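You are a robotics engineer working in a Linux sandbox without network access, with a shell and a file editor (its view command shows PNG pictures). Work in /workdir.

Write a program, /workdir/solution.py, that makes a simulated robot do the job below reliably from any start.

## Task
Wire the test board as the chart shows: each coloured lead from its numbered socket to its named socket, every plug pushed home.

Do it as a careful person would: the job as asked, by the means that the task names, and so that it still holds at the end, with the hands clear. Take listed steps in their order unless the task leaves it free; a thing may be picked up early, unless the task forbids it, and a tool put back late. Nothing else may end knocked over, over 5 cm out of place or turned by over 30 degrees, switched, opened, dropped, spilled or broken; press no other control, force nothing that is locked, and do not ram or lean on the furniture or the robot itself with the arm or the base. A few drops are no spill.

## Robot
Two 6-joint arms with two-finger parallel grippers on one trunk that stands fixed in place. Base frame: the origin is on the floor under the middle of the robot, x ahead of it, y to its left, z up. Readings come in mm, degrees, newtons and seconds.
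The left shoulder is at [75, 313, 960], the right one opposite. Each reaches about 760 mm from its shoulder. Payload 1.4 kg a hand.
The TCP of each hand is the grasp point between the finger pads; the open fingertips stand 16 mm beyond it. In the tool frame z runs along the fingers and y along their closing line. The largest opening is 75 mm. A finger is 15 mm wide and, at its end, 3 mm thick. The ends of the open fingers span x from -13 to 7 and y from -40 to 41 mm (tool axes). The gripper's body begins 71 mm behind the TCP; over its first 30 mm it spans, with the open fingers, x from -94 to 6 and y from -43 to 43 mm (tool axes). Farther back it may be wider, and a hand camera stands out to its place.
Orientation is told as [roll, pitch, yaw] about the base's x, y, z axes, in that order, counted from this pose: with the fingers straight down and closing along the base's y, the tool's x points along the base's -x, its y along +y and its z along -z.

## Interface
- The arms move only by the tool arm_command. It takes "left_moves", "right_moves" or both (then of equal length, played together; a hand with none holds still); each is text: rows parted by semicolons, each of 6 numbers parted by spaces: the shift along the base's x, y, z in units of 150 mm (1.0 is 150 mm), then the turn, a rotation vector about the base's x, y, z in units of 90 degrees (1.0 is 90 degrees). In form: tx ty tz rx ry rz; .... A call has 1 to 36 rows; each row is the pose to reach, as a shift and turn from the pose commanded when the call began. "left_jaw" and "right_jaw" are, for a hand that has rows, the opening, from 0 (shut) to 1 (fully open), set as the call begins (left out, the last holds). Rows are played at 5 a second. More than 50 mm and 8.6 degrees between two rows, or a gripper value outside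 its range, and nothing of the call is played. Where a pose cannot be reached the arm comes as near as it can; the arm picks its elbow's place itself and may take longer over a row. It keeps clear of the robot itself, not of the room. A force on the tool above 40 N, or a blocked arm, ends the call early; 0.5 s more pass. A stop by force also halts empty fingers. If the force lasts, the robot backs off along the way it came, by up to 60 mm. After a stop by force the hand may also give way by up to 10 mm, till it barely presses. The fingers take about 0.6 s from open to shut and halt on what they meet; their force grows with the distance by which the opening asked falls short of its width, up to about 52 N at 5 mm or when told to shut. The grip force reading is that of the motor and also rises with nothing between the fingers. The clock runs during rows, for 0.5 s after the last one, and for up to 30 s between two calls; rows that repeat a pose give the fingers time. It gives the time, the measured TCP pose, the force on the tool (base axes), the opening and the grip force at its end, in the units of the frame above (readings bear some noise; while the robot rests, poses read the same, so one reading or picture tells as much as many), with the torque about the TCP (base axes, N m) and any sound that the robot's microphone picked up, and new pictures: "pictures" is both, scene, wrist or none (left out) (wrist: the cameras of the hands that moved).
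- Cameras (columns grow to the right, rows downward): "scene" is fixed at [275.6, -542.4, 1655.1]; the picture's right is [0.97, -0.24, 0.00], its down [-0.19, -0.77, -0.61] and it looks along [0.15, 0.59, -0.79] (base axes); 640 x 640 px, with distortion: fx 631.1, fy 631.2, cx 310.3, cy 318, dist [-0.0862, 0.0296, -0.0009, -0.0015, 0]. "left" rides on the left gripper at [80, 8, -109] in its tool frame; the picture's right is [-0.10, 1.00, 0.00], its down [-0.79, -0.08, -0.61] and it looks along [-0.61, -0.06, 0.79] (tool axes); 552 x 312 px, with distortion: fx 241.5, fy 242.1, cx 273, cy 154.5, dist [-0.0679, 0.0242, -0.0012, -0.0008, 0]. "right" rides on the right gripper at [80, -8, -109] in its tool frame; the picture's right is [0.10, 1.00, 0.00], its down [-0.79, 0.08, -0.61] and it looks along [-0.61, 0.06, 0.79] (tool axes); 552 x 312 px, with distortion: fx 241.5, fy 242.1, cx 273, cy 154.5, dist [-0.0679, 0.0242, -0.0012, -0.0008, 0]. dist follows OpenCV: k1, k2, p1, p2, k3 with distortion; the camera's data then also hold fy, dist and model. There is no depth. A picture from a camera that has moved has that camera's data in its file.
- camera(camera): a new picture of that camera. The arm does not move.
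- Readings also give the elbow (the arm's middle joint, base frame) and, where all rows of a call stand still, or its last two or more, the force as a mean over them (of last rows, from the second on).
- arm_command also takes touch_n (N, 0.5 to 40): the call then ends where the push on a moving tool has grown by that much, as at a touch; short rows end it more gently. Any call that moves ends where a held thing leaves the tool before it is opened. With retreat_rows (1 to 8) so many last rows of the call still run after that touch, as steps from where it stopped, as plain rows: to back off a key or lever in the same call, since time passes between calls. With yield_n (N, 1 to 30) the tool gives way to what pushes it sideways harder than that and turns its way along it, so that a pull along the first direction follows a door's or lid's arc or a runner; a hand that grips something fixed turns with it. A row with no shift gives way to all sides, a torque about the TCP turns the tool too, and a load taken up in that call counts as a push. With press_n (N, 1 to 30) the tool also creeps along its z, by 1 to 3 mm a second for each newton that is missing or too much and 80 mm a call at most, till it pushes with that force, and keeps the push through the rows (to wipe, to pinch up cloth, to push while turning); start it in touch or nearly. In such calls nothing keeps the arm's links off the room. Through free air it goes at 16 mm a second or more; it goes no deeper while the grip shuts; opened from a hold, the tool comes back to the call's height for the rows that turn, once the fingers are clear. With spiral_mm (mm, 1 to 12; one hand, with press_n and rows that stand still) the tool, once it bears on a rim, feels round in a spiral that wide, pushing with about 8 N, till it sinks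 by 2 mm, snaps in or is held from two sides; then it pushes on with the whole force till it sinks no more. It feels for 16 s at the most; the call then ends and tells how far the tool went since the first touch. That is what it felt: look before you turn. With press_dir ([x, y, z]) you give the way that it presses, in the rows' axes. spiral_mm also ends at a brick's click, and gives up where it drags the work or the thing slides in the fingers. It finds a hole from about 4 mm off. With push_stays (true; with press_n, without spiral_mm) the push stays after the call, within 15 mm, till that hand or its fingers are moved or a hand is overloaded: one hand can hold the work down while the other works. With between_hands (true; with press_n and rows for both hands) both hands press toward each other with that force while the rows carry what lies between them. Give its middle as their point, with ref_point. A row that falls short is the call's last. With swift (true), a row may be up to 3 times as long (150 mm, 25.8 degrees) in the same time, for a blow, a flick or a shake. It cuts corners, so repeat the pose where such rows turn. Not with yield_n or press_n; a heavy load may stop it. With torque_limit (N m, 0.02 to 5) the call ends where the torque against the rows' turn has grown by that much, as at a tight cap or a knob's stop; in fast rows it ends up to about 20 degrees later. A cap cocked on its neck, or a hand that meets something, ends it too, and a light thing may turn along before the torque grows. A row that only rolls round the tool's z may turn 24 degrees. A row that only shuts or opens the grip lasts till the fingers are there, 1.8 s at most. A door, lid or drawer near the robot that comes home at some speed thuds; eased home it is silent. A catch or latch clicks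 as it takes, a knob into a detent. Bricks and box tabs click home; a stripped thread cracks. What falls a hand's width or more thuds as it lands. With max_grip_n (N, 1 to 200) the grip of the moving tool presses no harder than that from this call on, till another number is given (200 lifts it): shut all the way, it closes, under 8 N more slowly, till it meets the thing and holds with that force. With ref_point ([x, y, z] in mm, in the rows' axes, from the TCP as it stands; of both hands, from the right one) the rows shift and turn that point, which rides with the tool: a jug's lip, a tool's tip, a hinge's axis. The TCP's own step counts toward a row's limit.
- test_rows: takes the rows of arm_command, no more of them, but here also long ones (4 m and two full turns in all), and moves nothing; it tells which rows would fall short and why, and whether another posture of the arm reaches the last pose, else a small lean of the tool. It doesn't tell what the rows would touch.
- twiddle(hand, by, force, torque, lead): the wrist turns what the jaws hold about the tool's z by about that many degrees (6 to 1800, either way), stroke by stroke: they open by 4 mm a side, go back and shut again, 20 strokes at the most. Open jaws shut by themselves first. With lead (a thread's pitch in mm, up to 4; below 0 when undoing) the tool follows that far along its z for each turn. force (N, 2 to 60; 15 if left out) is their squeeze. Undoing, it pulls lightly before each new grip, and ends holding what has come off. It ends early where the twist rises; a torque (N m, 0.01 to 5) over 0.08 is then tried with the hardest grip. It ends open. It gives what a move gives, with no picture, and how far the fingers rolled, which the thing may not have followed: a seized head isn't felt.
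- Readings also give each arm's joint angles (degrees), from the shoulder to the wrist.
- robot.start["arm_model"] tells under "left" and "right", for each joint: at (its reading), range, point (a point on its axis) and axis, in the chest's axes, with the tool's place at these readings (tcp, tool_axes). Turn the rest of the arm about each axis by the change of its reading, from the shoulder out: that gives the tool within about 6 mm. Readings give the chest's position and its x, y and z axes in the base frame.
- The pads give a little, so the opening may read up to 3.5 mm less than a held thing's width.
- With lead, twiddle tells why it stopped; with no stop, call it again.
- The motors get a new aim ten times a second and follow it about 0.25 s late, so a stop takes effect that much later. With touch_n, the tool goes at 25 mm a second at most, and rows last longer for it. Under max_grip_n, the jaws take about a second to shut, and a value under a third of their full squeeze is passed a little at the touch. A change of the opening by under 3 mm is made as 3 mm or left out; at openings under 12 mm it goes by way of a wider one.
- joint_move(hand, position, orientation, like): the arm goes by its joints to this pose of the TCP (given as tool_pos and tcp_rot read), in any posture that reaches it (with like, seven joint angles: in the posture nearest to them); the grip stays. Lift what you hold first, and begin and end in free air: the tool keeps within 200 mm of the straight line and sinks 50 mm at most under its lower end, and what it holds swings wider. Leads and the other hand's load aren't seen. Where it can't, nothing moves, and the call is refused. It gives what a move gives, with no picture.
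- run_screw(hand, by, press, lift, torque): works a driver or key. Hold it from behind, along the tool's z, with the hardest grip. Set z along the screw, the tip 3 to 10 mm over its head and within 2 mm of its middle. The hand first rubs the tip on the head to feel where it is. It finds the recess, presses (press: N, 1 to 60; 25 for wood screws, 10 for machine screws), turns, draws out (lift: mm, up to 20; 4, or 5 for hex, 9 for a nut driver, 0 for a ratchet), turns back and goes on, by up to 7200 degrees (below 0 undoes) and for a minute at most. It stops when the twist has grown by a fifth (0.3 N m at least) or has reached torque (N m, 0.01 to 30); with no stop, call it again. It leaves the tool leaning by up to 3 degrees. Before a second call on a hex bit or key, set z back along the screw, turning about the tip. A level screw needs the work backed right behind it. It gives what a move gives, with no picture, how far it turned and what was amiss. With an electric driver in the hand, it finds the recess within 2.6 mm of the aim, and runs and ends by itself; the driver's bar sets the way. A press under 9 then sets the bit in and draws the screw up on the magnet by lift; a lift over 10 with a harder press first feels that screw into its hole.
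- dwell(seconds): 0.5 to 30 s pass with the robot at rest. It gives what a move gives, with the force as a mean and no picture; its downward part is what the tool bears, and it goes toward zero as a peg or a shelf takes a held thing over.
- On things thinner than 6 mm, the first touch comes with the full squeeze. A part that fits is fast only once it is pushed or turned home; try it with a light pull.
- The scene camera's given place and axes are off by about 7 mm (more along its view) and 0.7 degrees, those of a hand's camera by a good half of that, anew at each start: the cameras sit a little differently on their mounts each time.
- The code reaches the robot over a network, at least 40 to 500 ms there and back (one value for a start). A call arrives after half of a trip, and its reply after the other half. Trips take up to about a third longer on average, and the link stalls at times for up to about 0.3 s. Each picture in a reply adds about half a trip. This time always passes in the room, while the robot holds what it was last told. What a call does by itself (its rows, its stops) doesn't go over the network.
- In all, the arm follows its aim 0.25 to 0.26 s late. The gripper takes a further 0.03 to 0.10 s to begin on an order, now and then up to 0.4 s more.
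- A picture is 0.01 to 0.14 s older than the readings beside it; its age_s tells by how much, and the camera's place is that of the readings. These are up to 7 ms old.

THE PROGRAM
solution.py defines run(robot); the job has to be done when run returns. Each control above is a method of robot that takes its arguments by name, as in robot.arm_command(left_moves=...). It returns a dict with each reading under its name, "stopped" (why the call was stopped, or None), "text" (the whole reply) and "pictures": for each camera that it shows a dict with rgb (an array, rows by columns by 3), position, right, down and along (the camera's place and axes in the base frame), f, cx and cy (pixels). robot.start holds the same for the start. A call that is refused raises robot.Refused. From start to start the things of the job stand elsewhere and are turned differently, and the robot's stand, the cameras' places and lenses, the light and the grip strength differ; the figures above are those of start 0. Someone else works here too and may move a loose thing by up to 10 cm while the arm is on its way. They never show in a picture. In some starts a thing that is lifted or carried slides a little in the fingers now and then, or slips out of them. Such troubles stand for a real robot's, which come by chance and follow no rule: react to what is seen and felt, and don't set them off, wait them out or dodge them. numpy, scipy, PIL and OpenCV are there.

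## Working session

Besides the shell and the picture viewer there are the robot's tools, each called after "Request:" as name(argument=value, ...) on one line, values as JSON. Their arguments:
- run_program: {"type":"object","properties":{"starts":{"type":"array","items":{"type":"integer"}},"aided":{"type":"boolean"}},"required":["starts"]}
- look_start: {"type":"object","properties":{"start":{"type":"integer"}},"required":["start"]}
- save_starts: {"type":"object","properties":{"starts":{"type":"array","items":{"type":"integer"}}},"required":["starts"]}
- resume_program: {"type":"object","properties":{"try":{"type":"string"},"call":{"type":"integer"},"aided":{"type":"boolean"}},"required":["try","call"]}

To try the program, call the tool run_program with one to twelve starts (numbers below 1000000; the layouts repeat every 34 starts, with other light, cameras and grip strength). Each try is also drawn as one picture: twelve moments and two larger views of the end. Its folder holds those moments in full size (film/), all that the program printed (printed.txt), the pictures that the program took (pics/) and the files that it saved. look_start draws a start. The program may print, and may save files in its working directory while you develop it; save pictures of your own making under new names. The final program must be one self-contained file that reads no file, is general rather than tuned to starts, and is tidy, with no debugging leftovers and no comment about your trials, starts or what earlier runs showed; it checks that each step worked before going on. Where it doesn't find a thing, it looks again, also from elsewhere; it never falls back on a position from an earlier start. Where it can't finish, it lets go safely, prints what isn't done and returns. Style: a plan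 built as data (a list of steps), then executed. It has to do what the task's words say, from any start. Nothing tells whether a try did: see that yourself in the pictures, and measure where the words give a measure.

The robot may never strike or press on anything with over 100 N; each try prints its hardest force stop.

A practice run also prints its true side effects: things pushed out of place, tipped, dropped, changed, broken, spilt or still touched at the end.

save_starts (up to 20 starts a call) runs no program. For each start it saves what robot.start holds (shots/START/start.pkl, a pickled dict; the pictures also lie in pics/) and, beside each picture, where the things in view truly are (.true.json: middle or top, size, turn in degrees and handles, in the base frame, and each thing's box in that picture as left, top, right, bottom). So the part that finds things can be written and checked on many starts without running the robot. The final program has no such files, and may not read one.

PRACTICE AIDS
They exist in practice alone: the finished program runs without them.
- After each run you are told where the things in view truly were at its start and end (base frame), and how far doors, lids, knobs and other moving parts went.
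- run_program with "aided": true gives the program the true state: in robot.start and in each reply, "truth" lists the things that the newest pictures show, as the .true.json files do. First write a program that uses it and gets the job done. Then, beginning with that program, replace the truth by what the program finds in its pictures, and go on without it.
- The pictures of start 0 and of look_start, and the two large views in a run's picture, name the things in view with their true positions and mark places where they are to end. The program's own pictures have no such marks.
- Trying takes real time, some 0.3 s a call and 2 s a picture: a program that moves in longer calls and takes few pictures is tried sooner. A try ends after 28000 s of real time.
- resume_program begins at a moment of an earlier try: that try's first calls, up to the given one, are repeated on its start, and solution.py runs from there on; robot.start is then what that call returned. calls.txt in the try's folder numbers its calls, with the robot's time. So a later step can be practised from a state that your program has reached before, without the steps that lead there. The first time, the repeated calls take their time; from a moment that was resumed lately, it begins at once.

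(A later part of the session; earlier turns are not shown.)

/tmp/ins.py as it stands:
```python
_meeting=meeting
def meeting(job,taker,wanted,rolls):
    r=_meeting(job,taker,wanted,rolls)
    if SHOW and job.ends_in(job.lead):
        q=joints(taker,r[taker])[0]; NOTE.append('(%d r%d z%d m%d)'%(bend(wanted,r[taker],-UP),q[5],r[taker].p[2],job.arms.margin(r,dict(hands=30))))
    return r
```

```bash
cd /workdir; cat src/h_pass.py src/j_plan.py
```

```text
# ---------------------------------------------------------------- passing a plug from hand to hand

LEAD_LENGTH = 365.0  # from the fingers to the plug that hangs from them
STAGE = np.array([420.0, 0.0, 1320.0])  # where a lead is hung from: between the arms, high over the board
LEAST_CROSS_SLANT = 90
SHARPEST_BEND = 125  # a cable that bends further comes back between plug and finger
SIDELONG = np.array([90, 75, 102, 60])  # rolls of the plugging hand that let a cable fall over its inner finger


def bend(hold, pose, way):
    """How far the cable has to bend, from a hand at this pose, to run a given way."""
    return np.degrees(np.arccos(np.clip(-pose.R @ hold.R[:, 2] @ unit(way), -1, 1)))


def easy_on_cable(job, hand, point, way, rolls=range(-120, 121, 30)):
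    """Poses of a hand at a point, first the easy ones in which its cable leaves the given way."""
    poses = [facing(hand, point, *angles) for angles in itertools.product(range(-60, 61, 20), (20, 40, 60, 80, 95, 110), rolls)]
    return [pose for pose, in liked((strain(job.arms, hand, pose) + bend(job.holds[hand], pose, way) / 2, pose) for pose in poses)]


def meeting_points(job, taker):
    """Places for the hands to meet at, each with the way that the cable runs from there.

    They are high enough for a lead to hang free, or over its seated end, with little slack.
    """
    anchors = job.ends_in(job.lead)
    if not anchors:
        return [(STAGE - [x, 0, z], -UP) for z in (60, 100, 140) for x in (0, 40, -40)]
    boot = place(job.plug_at(anchors[0]), BOOT_END * UP)
    ways = unit([(x, y, -1) for x in (0, 0.25, 0.5, 0.75) for y in np.arange(-1, 1.1, 0.25)])
    points = [(boot - STRETCHED * way, way) for way in ways]
    return sorted(points, key=lambda point: dist(point[0][:2], [440, 20 * SIDE[taker]]) + 1.5 * dist(point[0][:2], boot[:2]))[:20]


def meeting(job, taker, wanted, rolls):
    """Poses of both hands in which the taker has the giver's plug in the wanted hold, and doesn't pinch its cable."""
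    arms, giver = job.arms, OTHER[taker]
    given = job.holds[giver]
    flips = [flip for flip in (0, 180) if (given.R @ rz(flip))[2, :2] @ wanted.R[2, :2] < 0.15]
    options = []
    for rank, (point, way) in enumerate(meeting_points(job, taker)):
        for angles in itertools.product(range(-30, 91, 12), range(0, 121, 12), rolls):
            grasp = facing(taker, point, *angles)
            sag, (ahead, aside, _) = bend(wanted, grasp, way), way @ grasp.R
            pinch = 50 * (ahead > 0.05 and abs(aside) > 0.75)
            cost = 3 * rank + sag / 2 + pinch + job.whim() / 2 + strain(arms, taker, grasp) if sag < SHARPEST_BEND else np.inf
            holds = [grasp_of(compose(grasp, wanted), given, flip) for flip in flips if cost < np.inf]
            options += [(cost + strain(arms, giver, hold), hold, grasp) for hold in holds]
        if sum(option[0] < 110 for option in options) > 30:
            break
    return arms.best(([{giver: hold, taker: backed(grasp, by)} for by in (0, 70)] for hold, grasp in liked(options)),
                     at_least=14, hands=30)[0]


def hand_over(job, taker, part, wanted, rolls):
    """One hand takes the plug that the other holds, which then lets go."""
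    arms, giver = job.arms, OTHER[taker]
    job.watch(giver, across=1.5, along=3.0, slant=8.0)
    across, (rear, front) = crosswise(job.holds[giver]) != crosswise(wanted), pad_span(job.holds[giver])
    opening, away = 26.0 if across else 30.0, 1 if part == "neck" else -1
    wanted = backed(wanted, -np.clip(-rear - 5 + 2 * across, 0, 5) if part == "neck" else np.clip(front + 10, 0, 3))
    arms.grip(taker, opening, rows=1)
    if job.ends_in(job.lead):
        job.travel({taker: HOME[taker]}, rest=0)
    poses = meeting(job, taker, wanted, rolls)
    if job.ends_in(job.lead):
        job.travel({giver: poses[giver]}, step=25, rest=0)
    job.travel({giver: poses[giver], taker: backed(poses[taker], 70)}, step=25)
    job.watch(giver, slant=4.0)
    for more in (0.0, 1.5, 3.0):
        plug = job.plug_of(giver)
        flip = min((0, 180), key=lambda flip: angle_of(grasp_of(plug, wanted, flip).R @ poses[taker].R.T))
        for doubt, depth, by in ((14, 4.0, 25), (3, 2.0, 0)):
            seen = plug_near(arms.look(taker), plug, job.lead.colour, doubt, depth, 2.0)
            if not seen:
                raise Failed("the plug was not seen in the other hand")
            plug = seen.pose
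            grasp = grasp_of(backed(plug, away * more), wanted, flip)
            if by:
                job.move({taker: backed(grasp, by)}, step=20, rest=3)
        reach_in(job, taker, grasp, 25)
        if job.take(taker, part, plug):
            hanging = arms.arm[giver].hanging
            job.let_go(giver, opening, back=70)
            arms.arm[taker].hanging = hanging
            return job.check_grips()
        job.let_go(taker, opening, back=60)
    raise Failed("the plug could not be handed over")


def give_to_helper(job, step):
    wanted = hold_by("front", 95, 6)
    hand_over(job, OTHER[step.hand], "front", Pose(wanted.p, wanted.R @ rz(90 * crosswise(job.holds[step.hand]))), range(-105, 106, 15))


def take_from_helper(job, step):
    rolls = range(-105, 106, 15) if job.ends_in(step.lead) else SIDE[step.hand] * np.arange(0, 106, 15)
    hand_over(job, step.hand, "neck", step.hold, rolls)
    job.watch(step.hand, across=1.0, along=3.0, slant=3.0)
    if job.ends_in(step.lead):
        job.travel({OTHER[step.hand]: HOME[OTHER[step.hand]]})


# ---------------------------------------------------------------- catching the hanging end

def hang_lead(job, hand, swing):
    """The plugging hand holds its lead up, swung round by about this much; gives where the other plug should hang."""
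    arms = job.arms
    arms.arm[hand].hanging = -LEAD_LENGTH * UP
    poses = easy_on_cable(job, hand, STAGE + [0, 20 * SIDE[hand], 0], -UP, SIDE[hand] * SIDELONG)
    if swing:
        poses.sort(key=lambda pose: angle_of(pose.R @ (rz(swing) @ arms.aim(hand).R).T))
    job.travel(*arms.best(([{hand: pose}] for pose in poses), hands=200), step=25)
    return place(job.plug_of(hand), (BOOT_END - BEND_RADIUS) * UP) - (CABLE_LENGTH + 5) * UP


def face_hanging(job, hand, middle, turns, back):
    """Turns a hand's camera on a place in the air, from one of several sides; gives the turn that it took."""
    poses = [(turn, facing(hand, middle, turn, tilt)) for tilt in (75, 85, 60) for turn in turns]
    poses = [(turn, Pose(pose.p - pose.R @ [-0.2 * back, 0, back], pose.R)) for turn, pose in poses]
    goal = job.arms.best([{hand: pose}] for _, pose in poses)[0]
    job.travel(goal)
    return next(turn for turn, pose in poses if pose is goal[hand])


def still_plug(job, hand, middle, half):
    """Watches a hanging plug until it has stopped swinging; gives the last picture and the plug, or None for it."""
    sights = []
    for count in range(14):
        view = job.arms.look(hand)
        plug = hanging_plug(view, job.lead.colour, middle, half)
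        if not plug:
            break
        sights.append(unit(place(plug.pose, PLUG_MIDDLE) - view.pose.p))
        if count % 2 == 0:
            time.sleep(job.arms.chance.uniform(0, 0.4))
        elif dist(*sights[-2:]) * dist(plug.pose.p, view.pose.p) < 1.2:
            break
        else:
            job.arms.wait(5.0)
    return view, plug


def find_hanging(job, hand, middle):
    """Finds the hanging plug from two sides."""
    job.arms.grip(hand, OPEN, rows=1)
    for turns, higher, back in (((-30, 45), 15, 100), ((45, -30), 30, 130), ((5, 25), 110, 130)):
        first_turn = face_hanging(job, hand, middle + higher * UP, turns, back)
        view, first = still_plug(job, hand, middle + higher * UP, (0.7 * back, 0.45 * back))
        if first:
            near = place(first.pose, PLUG_MIDDLE)
            face_hanging(job, hand, near, [turn for turn in (10, 20, 0, 45, -30) if abs(turn - first_turn) > 28], 55)
            views = [view, job.arms.look(hand)]
            second = hanging_plug(views[1], job.lead.colour, near, (20, 25))
            if second:
                return plug_from(views, [first.pose, second.pose])
    raise Failed("the hanging plug was not found")


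def hanging_grasp(job, hand, plug):
    """The tool pose that takes a hanging plug by its front. Across its narrow side, the fingers must not point down it."""
    grasps = [(abs(slant - 100) / 2 + flip % 180 / 5, grasp_of(plug, hold_by("front", slant, 8), flip))
              for flip in range(0, 360, 90) for slant in range(LEAST_CROSS_SLANT if flip % 180 else 76, 121, 7)]
    grasps = liked((cost + strain(job.arms, hand, grasp), grasp) for cost, grasp in grasps)
    return job.arms.best(([{hand: backed(grasp, by)} for by in (0, 60)] for grasp, in grasps), hands=100)[0][hand]


def catch(job, step):
    """The helper takes the plug that hangs from the plugging hand, which turns the lead if that doesn't work."""
    arms, holder, hand = job.arms, step.hand, OTHER[step.hand]
    for swing in SIDE[holder] * np.array([0, 50, 45, -130, 45]):
        if swing:
            withdraw(job, hand)
        plug = find_hanging(job, hand, hang_lead(job, holder, swing))
        arms.arm[holder].hanging = place(plug, PLUG_MIDDLE) - arms.pose(holder).p
        try:
            grasp = hanging_grasp(job, hand, plug)
        except Failed:
            job.let_go(hand, OPEN, back=50)
            continue
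        arms.grip(hand, 40.0, rows=1)
        job.travel({hand: backed(grasp, 60)}, hands=25)
        job.move({hand: backed(grasp, 28)}, step=20, rest=3)
        closer = plug_near(arms.look(hand), plug, step.lead.colour, 6, 1.0)
        if closer:
            reach_in(job, hand, compose(compose(closer.pose, inverse(plug)), grasp), 28)
            if job.take(hand, "front", closer.pose) and arms.width(hand) > NARROW_SIDE[0] and (
                    not crosswise(job.holds[hand]) or slant_of(job.holds[hand]) > LEAST_CROSS_SLANT - 6):
                arms.arm[holder].hanging = np.zeros(3)
                return
        job.let_go(hand, 40.0, back=100)
    raise Failed("the hanging plug could not be taken")


# ---------------------------------------------------------------- the plan

# A step is due when so many ends of its lead are plugged in, and the hands hold it by just these parts.
# Its hand is the plugging hand, which is to bring a plug to the socket in that hold.
Step = namedtuple("Step", "action lead hand socket hold ends grips")

FAILURES_PER_LEAD = 9


def plugging_hand(job, lead):
    """The hand that reaches a lead's sockets better."""
    def cost(hand):
        sockets = (lead.named, lead.numbered)
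        return sum(abs(job.plug_at(socket).p[1] - shoulder(hand)[1]) - 20 * neck_hold(job, hand, socket)[1] for socket in sockets)

    return min(HANDS, key=cost)


def hindrance(order):
    """How much the leads that are in stand in the way of each named socket when its turn comes."""
    total = 0.0
    for count, lead in enumerate(order):
        places = [(other.numbered.index - lead.named.index, other.named.index - lead.named.index) for other in order[:count]]
        total += sum(2 * (near == 0) + (near * far < 0) for near, far in places) ** 2
        total += 0.001 * count * abs(2 * lead.named.index + 1 - SOCKETS)
    return total


def make_plan(job):
    """The steps for all leads. Those after a lead's seventh undo mishaps."""
    plan = []
    for lead in min(itertools.permutations(job.leads), key=hindrance):
        hand = plugging_hand(job, lead)
        helper = OTHER[hand]
        first, second = ((lead, hand, socket, neck_hold(job, hand, socket)[0]) for socket in (lead.named, lead.numbered))
        plan += [Step(pick_up, *first, 0, {}),
                 Step(give_to_helper, *first, 0, {hand: "rear"}),
                 Step(take_from_helper, *first, 0, {helper: "front"}),
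                 Step(catch, *first, 0, {hand: "neck"}),
                 Step(plug_in, *first, 0, {hand: "neck", helper: "front"})]
        for end in (second, first):
            plan += [Step(take_from_helper, *end, 1, {helper: "front"}),
                     Step(plug_in, *end, 1, {hand: "neck"}),
                     Step(give_to_helper, *end, 1, {hand: "rear"}),
                     Step(pick_up, *end, 1, {}),
                     Step(pull_out, *end, 1, {}),
                     Step(press_again, *end, 2, {})]
    return plan


def is_due(job, step):
    failed = job.failures[step.lead]
    if len(failed) >= FAILURES_PER_LEAD or step.ends == 1 and step.action is pick_up and failed[-2:] == [pick_up] * 2:
        return False
    return ((step.ends, step.grips) == (len(job.ends_in(step.lead)), job.grips) and (step.lead == job.lead or not job.grips)
            and (step.socket not in job.seated or step.socket in job.proud and step.ends == 2))


def regroup(job, first, let_all_go):
    """After a failure: frees the hands that have no good hold, and lifts a lead that is still held clear of the board."""
    arms = job.arms
    job.grips = {hand: part.replace("neck", "rear") for hand, part in job.grips.items()}
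    if len(job.grips) == 2:
        job.grips = {hand: part for hand, part in job.grips.items() if job.has_plug(hand, part)}
    if len(job.grips) == 2:
        with suppress(Failed):
            job.travel(*arms.best([{hand: shifted(arms.aim(hand), [-x, 0, max(z - arms.aim(first).p[2], 0)]) for hand in HANDS}]
                                  for z in (1160, 1080, 1000) for x in (0, 60, 120)), step=25)
        job.let_go(first)
    for hand in (first, OTHER[first]):
        if hand in job.grips and not let_all_go and job.has_plug(hand, job.grips[hand]):
            continue
        if hand in job.grips and arms.width(hand) > 1.5 and len(job.ends_in(job.lead)) < 2:
            withdraw(job, OTHER[hand])
            with suppress(Failed):
                put_down(job, hand)
        job.let_go(hand)
    for hand in sorted(HANDS, key=lambda hand: hand in job.grips):
        if hand not in job.grips:
            withdraw(job, hand)
        elif not job.ends_in(job.lead) and arms.aim(hand).p[2] < 1150:
            with suppress(Failed):
                hoist(job, hand)


def execute(job, plan):
    """Runs whichever step is due first, until none is."""
    while True:
        if job.arms.popped and not job.grips:
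            inspect(job)
        step = next((step for step in plan if is_due(job, step)), None)
        if step is None and not job.grips:
            return
        if step is None:
            regroup(job, "left", True)
            continue
        job.lead = step.lead
        try:
            step.action(job, step)
        except Failed as reason:
            print(f"{step.lead.colour} lead: {reason}")
            failed = job.failures[step.lead]
            failed.append(step.action)
            regroup(job, step.hand, failed[-3:] == [step.action] * 3)


def wire(job):
    job.set_board(survey(job.arms))
    chart, job.leads = study_chart(job.arms, job.board)
    job.set_chart(chart)
    scan_table(job, BESIDE_BOARD)
    plan = make_plan(job)
    for _ in range(3):
        execute(job, plan)
        if inspect(job):
            return


def run(robot):
    job = Job(Arms(robot))
    try:
        wire(job)
    except Failed as reason:
        print(f"stopped: {reason}")
    with suppress(Failed):
        regroup(job, "left", True)
    missing = [lead.colour for lead in job.leads if not {lead.named, lead.numbered} <= job.seated - job.proud] if job.leads else COLOURS
    print(f"not done: the leads in {', '.join(missing)}" if missing else "all leads are plugged in")
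```

```bash
cd /workdir; cat src/i_plug.py src/dev.py
```

```text
# ---------------------------------------------------------------- plugging in

TIP_LENGTH = TIP_END[2]
SLANTS = {False: (35, 40, 30, 45, 25, 50, 20), True: (25, 30, 35, 40, 20, 45, 50)}  # for numbered and named sockets
HOVER = 40.0  # the tip's height over its socket at which the camera is above all cables

Touch = namedtuple("Touch", "tip hole")  # in the board's frame, by the arm's readings


def pressing(hand, pose, force):
    """The aim that makes the soft joints put this force on the fingertips without giving way."""
    q = joints(hand, pose)[0]
    tool, axes, places = forward(hand, q)
    torque = (axes * np.cross(place(tool, [-6, 0, 12]) - places, force)).sum(1) / 1000
    return forward(hand, q + np.degrees(torque / JOINT_STIFFNESS))[0]


def tool_for(board, tip, hold):
    """The tool pose that has the held plug upright, the end of its tip at this point of the board."""
    return grasp_of(compose(board, Pose(tip + TIP_LENGTH * UP, UPRIGHT)), hold, 180 * (hold.R[1, 0] < 0))


def neck_hold(job, hand, socket):
    """The hold in which a hand has most ease at a socket, and the room that it has there."""
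    options = []
    for slant in SLANTS[socket.named]:
        hold = hold_by("neck", slant, 8)
        high, low = (tool_for(job.board, mouth(socket) + z * UP, hold) for z in (45, -TIP_LENGTH))
        rooms = [job.arms.margin({hand: pose}, CLOSE_WORK) for pose in (high, low, backed(low, 40))]
        options.append((hold, min(CLEAR, 4 * job.arms.arm[hand].room(pressing(hand, low, -25 * UP)), *rooms)))
    return max(options, key=lambda option: option[1])


def carry(job, hand, poses):
    """Takes the plugging hand to the first of its poses.

    A helper that holds the lead's other end swings round from below the hand to its inner side, and keeps the cable
    stretched all the way: a slack one would fall over the hand.
    """
    arms, helper = job.arms, OTHER[hand]

    def pair(pose, way, R, span=STRETCHED):
        boot = job.boot(hand, pose) + span * unit(way)
        return {hand: pose, helper: Pose(boot - job.boot(helper, Pose(np.zeros(3), R)), R)}

    if helper not in job.grips:
        return job.travel({hand: poses[0]}, step=25, board=30)
    first = job.boot(helper, arms.aim(helper)) - job.boot(hand, arms.aim(hand))
    job.move({helper: shifted(arms.aim(helper), -unit(first) * np.clip(dist(first) - STRETCHED, 0, 40))}, step=20)
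    ways = [unit([x, SIDE[helper], z]) for z in (0.35, 0.55, 0.8) for x in (0.1, -0.15, -0.4)]
    ends = (pair(poses[0], way, other.R, EASED)[helper] for way in ways
            for other in easy_on_cable(job, helper, poses[0].p + (EASED + 30) * way, -way)[:8])
    goals = arms.best(([{hand: pose, helper: end} for pose in poses] for end in ends),
                      enough=min(CLEAR, 4 * arms.arm[hand].room(*poses)) - 1, board=30)[0]
    starts, last = {name: arms.aim(name) for name in HANDS}, job.boot(helper, goals[helper]) - job.boot(hand, poses[0])
    for part in (0.25, 0.5, 0.75):
        halfway = ([between(name, starts[name], goals[name], part, by_joints) for name in (hand, helper)] for by_joints in (False, True))
        stop = max((pair(shifted(pose, up * UP), (1 - part) * unit(first) + part * unit(last), other.R)
                    for pose, other in halfway for up in (0, 50)), key=lambda stop: min(arms.margin(stop), CLEAR))
        if arms.margin(stop) > 10:
            job.travel(arms.over_cables(stop, arms.margin), step=25, rest=0)
    job.travel(goals, step=25, board=30)


def tip_on(job, hand, board):
    """Where the arm's readings put the end of the held plug's tip, in the board's frame."""
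    return place(inverse(board), place(job.plug_of(hand), TIP_LENGTH * UP))


def lower(job, hand, board, point, height):
    """Lowers the tip on a point of the board, from a height on, until it bears on the socket or sticks in it.

    It always comes the same way, so that the joints' friction puts it off by the same amount. Gives the height
    that it took, and the last aim at which it hardly pressed.
    """
    def at(z):
        return tool_for(board, point + z * UP, job.holds[hand])

    arms = job.arms
    job.move({hand: shifted(arms.aim(hand), (at(15).p - arms.aim(hand).p) * UP)}, step=12)
    job.move({hand: at(15)}, step=12)
    job.move({hand: at(height)}, step=3, rest=1)
    free, push = min(arms.force(hand)[2], 3.0), 0.0
    while push < 6 and height > -18:
        if push < 3:
            light = at(height)
        height -= 1.2 if push < 3 else 0.7
        job.move({hand: at(height)}, rest=1)
        push = arms.force(hand)[2] - free
    return height, light


def footing(job, hand, view, tool):
    """Where on the board a tip stood that bore on a socket. The picture gives the line of sight, the touch the rest."""
    frame, seen = inverse(job.board_in(view)), held_plug(view, tool, job.holds[hand], along=0.8)
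    plug = compose(tool, seen.pose if seen.support > 30 else job.holds[hand])
    eye, tip = place(frame, [view.pose.p, place(plug, TIP_LENGTH * UP)])
    return eye + (tip - eye) * (SOCKET_Z - eye[2]) / (tip[2] - eye[2])


def likeliest(touches):
    """Where to try next: near to where the pictures put the opening, but not where the tip has already stood."""
    shifts = np.arange(-7, 7.1, 0.25)
    places = np.median([touch.hole for touch in touches], 0) + shifts[:, None] * [1, 0, 0]
    tried = sum(np.exp(-dist((places - touch.tip) * [0.7, 0.35, 0]) ** 2) for touch in touches)
    return places[(np.abs(shifts + 0.3) + 5 * tried).argmin()]


def push_home(job, hand, start, sunk):
    """Pushes a plug on from an aim, the harder the deeper it has sunk, and wiggles it where it sticks.

    Gives how far it sank, or None once it has snapped home.
    """
    arms, deeper, force = job.arms, 1.0, 7.0
    top, about = arms.pose(hand).p[2] + sunk, job.plug_of(hand).p

    def aim(twist=0.0):
        return pressing(hand, turned(shifted(start, -deeper * UP), twist, about), -force * UP)

    while deeper < 20:
        job.move({hand: aim()}, step=20, rest=2)
        felt, sunk = arms.force(hand), top - arms.pose(hand).p[2]
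        stuck = felt[2] > np.clip(10 + 2 * sunk, 14, 27)
        if "snap" not in arms.readings["text"] and felt[2] > 17 and not stuck:
            arms.play({hand: [aim(twist) for twist in (3, 3, -3, -3, 0, 0)]})
        if "snap" in arms.readings["text"]:
            force -= max(arms.force(hand)[2] - 6, 0)
            job.move({hand: aim()}, step=20, rest=1)
            return None
        if stuck:
            break
        sideways = np.clip(felt @ job.board.R[:, 0], -6, 6)
        deeper, force = deeper + 1.6 + 0.2 * sideways, force + 2.4 - 0.3 * sideways
    job.move({hand: start}, step=20)
    return sunk


def brush(job, hand, board, point):
    """Sweeps any cable off a socket with the plug's tip, through a point just above it."""
    for way in np.array([(-13, 0, 0), (0, 14, 0)]):
        for stop in (point - way + 12 * UP, point - way, point + way, point + way + 12 * UP):
            job.move({hand: tool_for(board, stop, job.holds[hand])}, step=8)


def release(job, hand):
    """Lets go of a plug that is in; the aim that pressed on it comes back to the hand while the fingers open."""
    aim, here = job.arms.aim(hand), job.arms.pose(hand)
    job.arms.play({hand: [between(hand, aim, here, part, False) for part in (0.4, 0.4, 0.7, 1.0)]}, opening={hand: 28.0})
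    job.let_go(hand, 28.0, back=55)


def check_seated(job, view, board):
    """Minds any socket that has lost its plug, as far as a picture shows; fails if it is one of the lead in work."""
    for socket in [socket for socket in job.seated if gapes(view, board, socket)]:
        job.arms.popped = True
        if socket in job.ends_in(job.lead):
            job.seated.discard(socket)
            raise Failed("its first plug has come out again")


def plug_in(job, step):
    """Sets the tip down on its socket and pushes; where the plug doesn't go in, a picture tells how far it was off."""
    hand, socket = step.hand, step.socket
    arms, hole, board = job.arms, mouth(socket), None
    carry(job, hand, [tool_for(job.board, hole + z * UP, job.holds[hand]) for z in (HOVER, -TIP_LENGTH)])
    arms.grip(hand, 0.0)
    touches, first = [], hole - [1.5 if socket.named else 5.0, 0, 0]
    for _ in range(4):
        view, height = job.watch(hand, across=1.0, along=3.0, slant=3.0), 0.0
        seen = job.board_in(view)
        check_seated(job, view, seen)
        if not touches:
            board, point = seen, first
        for _ in range(4):
            height, light = lower(job, hand, board, point, height + 5)
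            tip, sight = tip_on(job, hand, board), (arms.look(hand), arms.pose(hand))
            top = np.median([touch.tip for touch in touches] or [tip], 0)[2]
            sunk = push_home(job, hand, light, max(top - tip[2], 0))
            if sunk is None:
                job.seated.add(socket)
                return release(job, hand)
            if sunk > 7:
                touches = []
                break
            touches.append(Touch(tip, tip + np.clip(hole - footing(job, hand, *sight), -7, 7)))
            point = hole + np.clip(point + likeliest(touches) - tip - hole, -13, 13) * [1, 1, 0]
        else:
            brush(job, hand, board, point + (height + 6) * UP)
        job.move({hand: shifted(arms.aim(hand), 20 * UP)}, step=8)
        job.move({hand: tool_for(board, hole + HOVER * UP, job.holds[hand])}, step=12, rest=2)
    raise Failed("its plug did not go home")


# ---------------------------------------------------------------- plugs that are in

PROUD = 1.5  # a plug that shows higher than this over its home is pressed again


def gapes(view, board, socket):
    """Whether a picture shows a socket empty: its black opening with the white or blue rim all round."""
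    opening = [(0, y, 0) for y in (-3, 0, 3)]
    rim = [(x, y, 0) for x in (-8, 8) for y in (-4, 0, 4)] + [(0, y, 0) for y in (-9, 9)]
    pixels = view.pixels(place(board, mouth(socket) + np.array(opening + rim)))
    shifts = np.array(list(itertools.product((-1.5, 0, 1.5), np.arange(-1.5, 1.6, 0.5))))
    shades = view.sample(pixels + shifts[:, None]) + 5
    dark, light = shades[:, :3].max((1, 2)), shades[:, 3:].min(-1) if socket.named else shades[:, 3:].max(-1)
    return view.shows(pixels).all() and (np.sort(light)[:, 1] / dark).max() > 1.5


def seen_in(view, board, colour, socket):
    """The plug that a picture shows in a socket, and how far it stands above home; None if it shows none."""
    plug = plug_near(view, compose(board, Pose(mouth(socket), UPRIGHT)), colour, 3.0, 0.5, 2.0)
    return plug and (plug.pose, place(inverse(board), plug.pose.p)[2] - SOCKET_Z)


def heights_seen(job):
    """Looks at every plug that has snapped home, from more sides where in doubt.

    Gives for each socket how far each picture showed its plug above home; endlessly far where it showed none.
    """
    arms = job.arms
    colours = {socket: lead.colour for lead in job.leads for socket in job.ends_in(lead)}
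    heights = {socket: [] for socket in colours}
    for yaw, tilt in ((0, 25), (0, 10), (-30, 20), (30, 20), (-15, 35)):
        for hand in HANDS:
            doubtful = [socket for socket, seen in heights.items() if len(seen) < 3 and not (seen and max(seen) < PROUD)]
            near = [mouth(socket) for socket in doubtful if mouth(socket)[1] * SIDE[hand] > 0]
            if not near:
                continue
            target = place(job.board, np.mean(near, 0))
            arms.travel(*arms.best([{hand: aimed_at(target, pointing(yaw + turn, tilt + more), 250, 0.45)}]
                                   for turn in (0, -15, 15, -30, 30) for more in (0, 10, 20)))
            view = arms.look(hand)
            board = job.board_in(view)
            for socket in doubtful:
                seen = (None, np.inf) if gapes(view, board, socket) else seen_in(view, board, colours[socket], socket)
                heights[socket] += [seen[1]] if seen else []
            arms.travel({hand: HOME[hand]})
    return heights


def inspect(job):
    """Notes which plugs have come out again, and which stand proud of their sockets; tells whether all are home."""
    heights = {socket: sorted(seen)[(len(seen) - 1) // 2] for socket, seen in heights_seen(job).items() if seen}
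    job.arms.popped = False
    job.proud = {socket for socket, height in heights.items() if PROUD < height < np.inf}
    job.seated -= {socket for socket, height in heights.items() if height == np.inf}
    return all(height <= PROUD for height in heights.values())


def grip_seated(job, lead, hand, socket):
    arms, plug, hold = job.arms, job.plug_at(socket), neck_hold(job, hand, socket)[0]
    arms.grip(hand, 28.0, rows=1)
    grasp = grasp_of(plug, hold)
    arms.travel({hand: shifted(backed(grasp, 40), 50 * UP)}, board=30)
    job.move({hand: backed(grasp, 40)}, step=20, rest=3)
    view = arms.look(hand)
    board = job.board_in(view)
    if gapes(view, board, socket):
        job.seated.discard(socket)
        raise Failed("its plug is no longer in its socket")
    seen = seen_in(view, board, lead.colour, socket)
    plug = seen[0] if seen else compose(board, Pose(mouth(socket), UPRIGHT))
    reach_in(job, hand, grasp_of(plug, hold), 40)
    if not job.take(hand, "neck", plug):
        raise Failed("its plug was missed")


def press_again(job, step):
    """Presses a plug that stands proud of its socket."""
    job.proud.discard(step.socket)
    grip_seated(job, step.lead, step.hand, step.socket)
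    job.arms.grip(step.hand, 0.0)
    start = job.arms.aim(step.hand)
    for deeper, force in ((1, 6), (2, 11), (3, 15), (2, 5)):
        job.move({step.hand: pressing(step.hand, shifted(start, -deeper * UP), -force * UP)}, step=20, rest=2)
    release(job, step.hand)
    job.travel({step.hand: HOME[step.hand]})


def pull_out(job, step):
    """Takes a lead that is in at one end only out again, to begin anew with it."""
    arms, lead, hand, socket = job.arms, step.lead, step.hand, job.ends_in(step.lead)[0]
    arms.travel({OTHER[hand]: HOME[OTHER[hand]]})
    grip_seated(job, lead, hand, socket)
    start = arms.pose(hand)
    for higher, force in zip(np.arange(2, 22, 2), np.arange(3, 33, 3)):
        job.move({hand: pressing(hand, shifted(start, higher * UP), force * UP)}, step=15, rest=2)
        if "pop" in arms.readings["text"]:
            break
    job.seated.discard(socket)
    job.move({hand: shifted(start, 30 * UP)}, step=20)
    hoist(job, hand)


# ---- development hooks (not in the final file)
import pickle, time
def fmt(x):
    if isinstance(x,Pose): return str(np.round(x.p,1).tolist())+str(np.round(np.degrees(rotvec(x.R)),1).tolist())
    if isinstance(x,np.ndarray): return np.round(x,1).tolist()
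    if isinstance(x,(float,np.floating)): return round(float(x),2)
    return x
def log(*a):
    with open('log.txt','a') as f: print(*[fmt(x) for x in a],file=f)
def rpy(R): return Rotation.from_matrix(R@DOWN).as_euler('xyz',degrees=True)
_play,_look=Arms.play,Arms.look
_n=[0]
def play(s,paths,opening=None,**o):
    ok=_play(s,paths,opening,**o); r=s.readings
    for h in paths:
        log('  mv',h[0],'t',r['t'],s.pose(h).p,rpy(s.pose(h).R),'err',s.pose(h).p-paths[h][-1].p,'F',r.get(h+'_mean force',r[h+'_contact_force']),'w',s.width(h),(r['stopped'] or '')[:90],[l[:150] for l in r['text'].split('\n') if not l.startswith(('left_','right_','t:','chest')) and 'joints allow' not in l and 'stopped' not in l] or '')
    r.pop('left_mean force',None); r.pop('right_mean force',None)
    return ok
def look(s,h):
    v=_look(s,h); _n[0]+=1; v.n=_n[0]
    pickle.dump(dict(s.readings,hand=h,white=v.white,cam=tuple(v.pose),tools={k:tuple(s.pose(k)) for k in HANDS}),open('v%03d.pkl'%_n[0],'wb'))
    log('  look',h[0],_n[0],[(t['name'],t['centre'],t['yaw'],t['tilt']) for t in s.readings.get('truth',[]) if 'plug' in t['name'] and t['centre'][2]>765 and abs(t['centre'][2]-788.4)>1] or '')
    return v
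Arms.play,Arms.look=play,look
def spy(name,show):
    f=globals()[name]
    def g(*a,**k):
        t=time.process_time(); r=f(*a,**k); log(name,'%.1fs'%(time.process_time()-t),*show(r,*a)); return r
    globals()[name]=g
spy('seek_board',lambda r,*a:r)
spy('calibrate',lambda r,arms,s:(r,s[-1].hand,arms.arm[s[-1].hand].offset,arms.arm[s[-1].hand].mount.p,'res',np.array([dist(compose(compose(arms.arm[x.hand].true(x.read),arms.arm[x.hand].mount),x.board).p,r.p) for x in s])))
def restore(robot,f):
    b,arm,sent=pickle.load(open('/workdir/runs/'+f,'rb')); a=Arms(robot)
    for h in HANDS:
        vars(a.arm[h]).update(arm[h]); a.arm[h].mount=Pose(*arm[h]['mount']); a.arm[h].seen_mount=Pose(*arm[h]['seen_mount']); a.sent[h]=Pose(*sent[h])
    return a,Pose(*b)
def store(a,b,f='state.pkl'):
    pickle.dump((tuple(b),{h:vars(a.arm[h])|{k:tuple(getattr(a.arm[h],k)) for k in ('mount','seen_mount')} for h in HANDS},{h:tuple(a.sent[h]) for h in HANDS}),open(f,'wb'))
def tru(v,colour):
    return [(t['centre'],t['yaw'],t['tilt']) for t in getattr(v,'truth',[]) if t['name']==colour+' plug']
def desc(p): return (place(p,PLUG_MIDDLE),'wide',round(wrap(heading(p.R[:,0]),180)),'lean',round(np.degrees(np.arccos(-p.R[2,2]))))
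spy('hanging_plug',lambda r,view,colour,middle,half:('exp',middle)+((r.support,place(r.pose,PLUG_MIDDLE)) if r else ('NONE',)))
spy('plug_from',lambda r,v,p:desc(r))
spy('plug_near',lambda r,v,g,*a:(r.support,'d',r.pose.p-g.p,'turn',angle_of(r.pose.R@g.R.T))+desc(r.pose) if r else ('NONE',))
spy('plan_pick',lambda r,job,hand,plugs,part:(hand,part)+((r[0].p,r[1:]) if r else ('NONE',)))
spy('meeting',lambda r,job,taker,*a:sum([(h,r[h].p,rpy(r[h].R),job.arms.arm[h].room(r[h])) for h in HANDS],())+('margin',job.arms.margin(r,dict(hands=40))))
spy('lying_plugs',lambda r,v,c,*a:(c,[(int(p.support),place(p.pose,PLUG_MIDDLE).round().tolist(),round(heading(p.pose.R[:,2]))) for p in r]))
spy('held_plug',lambda r,v,tool,*a:(r.support,r.pose.p,'slant',slant_of(r.pose),'lean',np.degrees(np.arccos(-(tool.R@r.pose.R)[2,2])),'centre',place(compose(tool,r.pose),[0,0,-11.5])))
spy('read_chart',lambda r,*a:(r[0],np.isnan(r[1][...,0]).sum()))
def pack(x):
    if isinstance(x,Pose): return ('Pose',x.p,x.R)
    if isinstance(x,Socket): return ('Socket',*x)
    if isinstance(x,Lead): return ('Lead',x.colour,pack(x.numbered),pack(x.named))
    if isinstance(x,(View,Arm,Job)): return (type(x).__name__,{k:pack(v) for k,v in vars(x).items() if k not in('arms','failures')})
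    if isinstance(x,dict): return {k:pack(v) for k,v in x.items()}
    if isinstance(x,(list,set,tuple)): return (type(x).__name__,[pack(v) for v in x])
    return x
def unpack(x):
    if isinstance(x,dict): return {k:unpack(v) for k,v in x.items()}
    if not isinstance(x,tuple): return x
    if x[0] in('Pose','Socket','Lead'): return globals()[x[0]](*[unpack(v) for v in x[1:]])
    if x[0] in('list','set','tuple'): return dict(list=list,set=set,tuple=tuple)[x[0]](unpack(v) for v in x[1])
    o=object.__new__(globals()[x[0]]); vars(o).update(unpack(x[1])); return o
_calls=[0]
class Counted:
    def __init__(s,r): s.r=r; s.start=r.start; s.Refused=r.Refused
    def __getattr__(s,k):
        def f(**a): _calls[0]+=1; return getattr(s.r,k)(**a)
        return f
def keep(job,name=''):
    a=job.arms; log('KEEP',name,'call',_calls[0],'real',time.strftime('%H:%M:%S'),'t',a.readings['t'],job.grips)
    job.adrift=a.adrift; pickle.dump(pack([job,a.arm,a.sent,a.boxes,_calls[0],_n[0]]),open('job%04d.pkl'%_calls[0],'wb'))
def again(robot,run,call):
    a=Arms(Counted(robot)); job,a.arm,a.sent,a.boxes,_calls[0],_n[0]=unpack(pickle.load(open('/workdir/runs/%s/job%04d.pkl'%(run,call),'rb'))); job.arms=a; a.slack=job.slack; a.adrift=getattr(job,"adrift",set()); job.failures=defaultdict(list); job.proud=getattr(job,"proud",set()); job.set_board(job.board); a.popped=POPPED
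    return job
spy('lower',lambda r,job,hand,board,point,*h:('at',point-mouth(min((Socket(a,b) for a in (0,1) for b in range(8)),key=lambda s:dist(mouth(s),point))),'bears',r[0]))
spy('footing',lambda r,*a:(r-mouth(min((Socket(a,b) for a in (0,1) for b in range(8)),key=lambda s:dist(mouth(s),r))),))
spy('push_home',lambda r,*a:(r is None,r))
def guarded(f):
    def run(robot):
        try: f(robot)
        except Enough: pass
        except Exception as e:
            import traceback; log('FAILED',traceback.format_exc()[-700:])
    return run
class Enough(Exception): pass
_fails=[0]; MAXFAIL=3; POPPED=False
_print=print
def print(*a,**k):
    if k: _print(*a,**k)
def stepped(name):
    f=globals()[name]
    def g(job,step):
        lead=step.lead; keep(job,'%s %s %s'%(name,lead.colour,step.hand))
        if _fails[0]>=MAXFAIL: raise Enough()
        try: return f(job,step)
        except Failed as e:
            _fails[0]+=1
            import traceback; log('STEPFAIL',name,lead.colour,e,[x.name for x in traceback.extract_tb(e.__traceback__)[1:]]); raise
    globals()[name]=g
for n in 'pick_up give_to_helper catch plug_in take_from_helper pull_out press_again'.split(): stepped(n)
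spy('seen_in',lambda r,v,b,c,s:(c,tuple(s),r and r[1]))
spy('gapes',lambda r,v,b,s:(tuple(s),r) if r else ('[]',))
spy('heights_seen',lambda r,job:([np.round(v,1).tolist() for v in r.values()],))
spy('inspect',lambda r,job:(r,[(l.colour,len(job.ends_in(l))) for l in job.leads],'t',job.arms.readings['t'],time.strftime('%H:%M:%S')))
spy('put_down',lambda r,job,h:(h,))
spy('brush',lambda r,*a:())
spy('fit_board',lambda r,v,g,*a:(r[1],'d',r[0].p-g.p) if a==(2.0,) else ('[]',))
_run=run
_execute=execute
def execute(job,plan):
    log('PLAN',[(s.lead.colour[:2],s.hand[0],round(slant_of(s.hold))) for s in plan if s.action is plug_in])
    _execute(job,plan); keep(job,'end'); log('END',[(l.colour[:2],len(job.ends_in(l))) for l in job.leads],'t',job.arms.readings['t'])
def resume(robot,run,call):
    job=again(robot,run,call); a=job.arms; kept=dict(a.sent),job.holds,{h:a.arm[h].hanging for h in HANDS}
    job.holds={}
    for h in HANDS: a.sent[h]=a.arm[h].command(HOME[h]); a.arm[h].hanging=np.zeros(3)
    plan=make_plan(job); a.sent,job.holds=kept[:2]
    for h in HANDS: a.arm[h].hanging=kept[2][h]
    for _ in range(3):
        execute(job,plan)
        if inspect(job): break
run=guarded(lambda robot:_run(Counted(robot)))
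def which(robot):
    import glob,re
    best=None
    for f in sorted(glob.glob('/workdir/runs/*/log.txt'))[-150:]:
        for l in open(f):
            if l.startswith('KEEP'):
                m=re.search(r'call (\d+) real \S+ t (\S+)',l)
                if m and abs(float(m[2])-robot.start['t'])<0.6:
                    run=f.split('/')[-2]; sent=unpack(pickle.load(open('/workdir/runs/%s/job%04d.pkl'%(run,int(m[1])),'rb')))[2]
                    d=sum(dist(sent[h].p,robot.start[h+'_tool_pos']) for h in HANDS)
                    if best is None or d<=best[0]: best=(d,run,int(m[1]))
    log('RESUME',best)
    return best[1:]
```

```bash
cd /workdir; cat nf.py; cat T.py; cat ed.py; cat S; cat K; cat ins.py; ls runs | tail -30
```

```text
# views in which plug_near found nothing during picks, with the guess drawn
from T import *
import re
def picks(run):
    out=[];g=None
    for l in open(f'runs/{run}/log.txt'):
        if l.startswith('KEEP'): w=l.split(); on=w[1]=='pick_up'; col=w[2]; call=int(w[5]) if on else 0; g=None
        elif l.startswith('plan_pick') and 'NONE' not in l: g=np.array(eval(re.search(r'\[.*?\]',l)[0])); how=l.split(']')[1].strip()+']'; hand=l.split()[2]; k=0
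        elif l.startswith('  look'): n=int(l.split()[2])
        elif l.startswith('lying_plugs') and l.count('(')>0: ly=eval(l[l.index('['):])
        elif l.startswith('plug_near') and g is not None:
            s,mid,hd=min(ly,key=lambda x:dist(x[1],g)); tip=rz(hd)[:,0]
            out.append(dict(f=f'runs/{run}/v{n:03d}.pkl',col=col,call=call,k=k,ok='NONE' not in l,guess=plug_at(g-12*tip,tip,np.cross(UP,tip)),how=how,line=l)); k+=1
    return out
if __name__=='__main__':
    ims=[]
    for run in sys.argv[1:]:
        for p in picks(run):
            if p['ok']: continue
            v=load(p['f']); u=v.pixels(p['guess'].p).astype(int); 
            ims.append(draw(v,[(plug_model,p['guess'])],k=1.4,box=(u[0]-110,u[1]-80,u[0]+110,u[1]+80),mask=True,text=p['col'][:2]+str(p['k']),gain=1.2))
    sheet(ims,4)
# offline helpers
import glob,pickle,time,sys,os
exec(''.join(open(f).read() for f in sorted(glob.glob('/workdir/src/[a-z]_*.py'))))
np.set_printoptions(precision=1,suppress=True,linewidth=170)
def rpy(R): return Rotation.from_matrix(R@DOWN).as_euler('xyz',degrees=True)
def load(f,h=None):
    d=pickle.load(open(f,'rb')); h=h or d.get('hand') or list(d['pictures'])[0]; pc=d['pictures'][h]
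    cam=Pose(*d['cam']) if 'cam' in d else Pose(np.array(pc['position']),np.array([pc['right'],pc['down'],pc['along']]).T)
    v=View(pc,cam,d.get('white')); v.d=d; v.hand=h; v.name=f.split('/')[-2]+'/'+f.split('/')[-1][:-4]
    v.tool=Pose(*d['tools'][h]) if 'tools' in d else Pose(np.array(d[h+'_tool_pos']),Rotation.from_euler('xyz',d[h+'_tcp_rot'],degrees=True).as_matrix()@DOWN); v.width=d[h+'_gripper_width']
    v.covered=hand_mask(v,v.tool,v.width); return v
def draw(v,items=(),k=1.5,box=None,mask=False,text='',gain=1):
    im=np.clip(v.rgb[...,::-1]*gain,0,255).astype(np.uint8)
    x0,y0,x1,y1=box or (0,0,552,312)
    im=cv2.copyMakeBorder(im,200,200,200,200,0)[y0+200:y1+200,x0+200:x1+200]
    im=cv2.resize(im,None,fx=k,fy=k,interpolation=cv2.INTER_CUBIC)
    def P(u): return tuple(int(round(a)) for a in (np.array(u)-[x0,y0]+.5)*k-.5)
    if mask:
        for c in cv2.findContours(v.covered,cv2.RETR_LIST,cv2.CHAIN_APPROX_SIMPLE)[0]: cv2.polylines(im,[np.array([P(u[0]) for u in c])],True,(0,255,255))
    for it in items:
        if isinstance(it,tuple) and len(it)==2 and callable(it[0]):
            m,ps=it; e=m((ps.R.T@(v.pose.p-ps.p))[None]); pts=e.points[0] if e.points.ndim==3 else e.points
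            for u in v.pixels(place(ps,pts[e.weight[0]>.2])): cv2.circle(im,P(u),1,(255,0,255) if m is board_model else (0,255,0),-1)
        else:
            for u in v.pixels(np.atleast_2d(it)): cv2.circle(im,P(u),3,(255,255,0),1)
    im=np.ascontiguousarray(im[::-1,::-1]); cv2.putText(im,v.name+' '+text,(2,12),0,.42,(255,0,255),1); return im
def sheet(ims,cols,out='/workdir/v/m1.png'):
    ims=list(ims); ims+=[ims[0]*0]*(-len(ims)%cols); cv2.imwrite(out,np.vstack([np.hstack(ims[i:i+cols]) for i in range(0,len(ims),cols)]))
def board_of(run): return Pose(*pickle.load(open(f'runs/{run}/state.pkl','rb'))[0])
def whites(run):
    W={}
    for h,n in(('left',6),('right',12)):
        v=load(f'runs/{run}/v{n-2:03d}.pkl'); W[h]=np.median(label_white(v,fit_board(v,board_of(run),6)[0]),0)
    return W
def whites(run):
    b=board_of(run); V=[load(f'runs/{run}/v{n:03d}.pkl') for n in (3,4,5,6,9,10,11,12)]
    return {h:np.median(np.concatenate([label_white(v,fit_board(v,b,6)[0]) for v in V if v.hand==h]),0) for h in HANDS}
exec(open('/workdir/src/dev.py').read().split('def pack(x)')[1].join(['def pack(x)','']).split('_calls=')[0])
class Fake:
    def __init__(s,d): s.start=d
def job_of(run,call,look=None):
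    f=sorted(glob.glob(f'/workdir/runs/{run}/v*.pkl'))[0]
    a=Arms(Fake(pickle.load(open(f,'rb')))); job,a.arm,a.sent,a.boxes,_,_=unpack(pickle.load(open('/workdir/runs/%s/job%04d.pkl'%(run,call),'rb'))); job.arms=a; a.slack=job.slack
    return job
def sub(f,a,b):
    f='/workdir/src/'+f+'.py'; s=open(f).read(); assert s.count(a)==1,(f,a,s.count(a)); open(f,'w').write(s.replace(a,b))
def cut(f,start,end,new):
    f='/workdir/src/'+f+'.py'; s=open(f).read(); i=s.index(start); j=s.index(end,i) if end else len(s); open(f,'w').write(s[:i]+new+s[j:])
#!/bin/bash
# S run [n]: step summary of a run
grep -E '^(KEEP|STEPFAIL|END|FAILED)' /workdir/runs/$1/log.txt | awk '/^KEEP/{ if($3!=c){printf "\n%s(%s):",$3,substr($4,1,1); c=$3}; printf " %s@%s",substr($2,1,4),$6; next} /^STEPFAIL/{gsub(/[][\047,]/,""); n=NF; printf "!%s<%s>",$n=="move"?$(n-1)".move":$n,substr($4" "$5" "$6" "$7,1,14); next} {print}' | cut -c1-${2:-420}
#!/bin/bash
# K run call [tail n] [regex] [width]: the log of the step that began at that call
awk -v c=$2 '/^KEEP/{on=($6==c)} on' /workdir/runs/$1/log.txt | grep -v '\[\]$' | grep -vE '^ *(~|\^|File|Traceback|raise|$)' | grep -E "${4:-.}" | tail -n ${3:-30} | sed -E 's/\.0([],) ])/\1/g; s/, / /g; s/ plug.//g; s/[()\x27]//g; s/^ +//; s/ +$//; s/ [0-9.]+s / /; s/ t [0-9.]+ / /' | cut -c1-${5:-170}
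import re,sys
for run in sys.argv[1:]:
    for blk in open('/workdir/runs/%s/log.txt'%run).read().split('KEEP ')[1:]:
        head=blk.split('\n')[0].split()
        if head[0]!='plug_in': continue
        out=[]; mx=0; first=True
        for l in blk.split('\n'):
            if l.startswith('lower'):
                at=eval(re.search(r'at (\[.*?\])',l)[1]); b=eval(l.split('bears')[1]); out.append('%g,%g@%.0f'%(at[0],at[1],b)); mx=0
            elif l.startswith('held_plug') and first: out.append('s%.0f'%float(re.search(r'slant (\S+)',l)[1])); first=False
            elif l.startswith('push_home') and 'True' in l: out.append('OK%d'%mx)
            elif l.startswith('footing'): f=eval(l.split('s ',1)[1]); out.append('(%g,%g)'%(f[0],f[1]))
            elif l.startswith('brush'): out.append('\n        |'); first=True
            m=re.search(r' F \[\S+ \S+ (\S+)\]',l)
            if m: mx=max(mx,float(m[1]))
        print(run[-2:],head[1][:2],head[2][0],'N' if len(head)>12 else '#',head[4],' '.join(out))
031_start30
031_start4
032_start4
033_start13
034_start4
035_start4
036_start4
037_start30
038_start30
039_start0
039_start13
039_start30
039_start4
040_start30
041_start1
041_start14
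041_start30
041_start4
042_start1
042_start19
042_start4
042_start6
043_start1021
043_start1026
043_start1039
043_start1047
044_start2040
044_start2045
044_start2050
044_start2055
```

```bash
cd /workdir; python3 ins.py 044_start2050 044_start2040 044_start2045 044_start2055 2>&1 | tail -30; cp -r src bak/src_044
```

```text
50 br r N 579 s23 -1.5,0@-8 OK12
50 br r # 629 s31 -5,0@-8 OK13
50 ye r N 726 s26 -1.5,0@-10 OK14
50 ye r # 780 s32 -5,0@-5 (-4.9,0.7) -0.4,-0.7@-7 OK14
50 re l N 867 s24 -1.5,0@-4 (2.8,-0.4) -4.5,0.4@-9 OK12
50 re l # 934 s35 -5,0@-2 OK15
50 pu r N 1032 s33 -1.5,0@-10 (3.1,0.7) -4.8,-0.7@-13 OK13
50 pu r # 1100 s34 -5,0@-7 OK12
50 bl l N 1268 s25 -1.5,0@-5 OK14
50 bl l # 1319 s34 -5,0@-5 OK14
50 wh r N 1395 s33 -1.5,0@-5 (3.8,0.5) -5.5,-0.5@-8 OK11
50 wh r # 1458 s34 -5,0@-4 (-1.8,0.2) -2.7,-0.2@-6 OK16
40 or l N 172 s26 -1.5,0@-6 OK12
40 or l # 222 s35 -5,0@-6 (-5.4,1.7) 0.2,-1.7@-8 OK14
40 gr l N 326 s26 -1.5,0@-7 (-2.4,0.4) 0.6,-0.4@-10 OK13
40 gr l # 389 s31 -5,0@-4 (-5,-0.9) -0.2,0.9@-7 OK10
40 pu l N 537 s34 -1.5,0@-12 OK20
40 pu l # 601 
45 or l N 120 s22 -1.5,0@-4 OK19
45 or l # 172 s32 -5,0@-2 (-1.6,1.7) -2.9,-1.7@-4 OK14
45 gr l N 405 s23 -1.5,0@-7 OK10
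45 gr l # 455 s32 -5,0@-4 OK13
55 or l N 121 s23 -1.5,0@-6 OK11
55 or l # 169 s34 -5,0@-4 (-4.8,1.5) -0.5,-1.5@-6 OK11
55 gr l N 269 s25 -1.5,0@-7 OK13
55 gr l # 320 s34 -5,0@-2 (-3,0.5) -2.3,-0.5@-6 OK13
55 pu r N 407 s26 -1.5,0@-10 OK12
55 pu r # 473 s34 -5,0@-4 OK16
55 br r N 828 s25 -1.5,0@-10 OK16
55 br r # 932 
```

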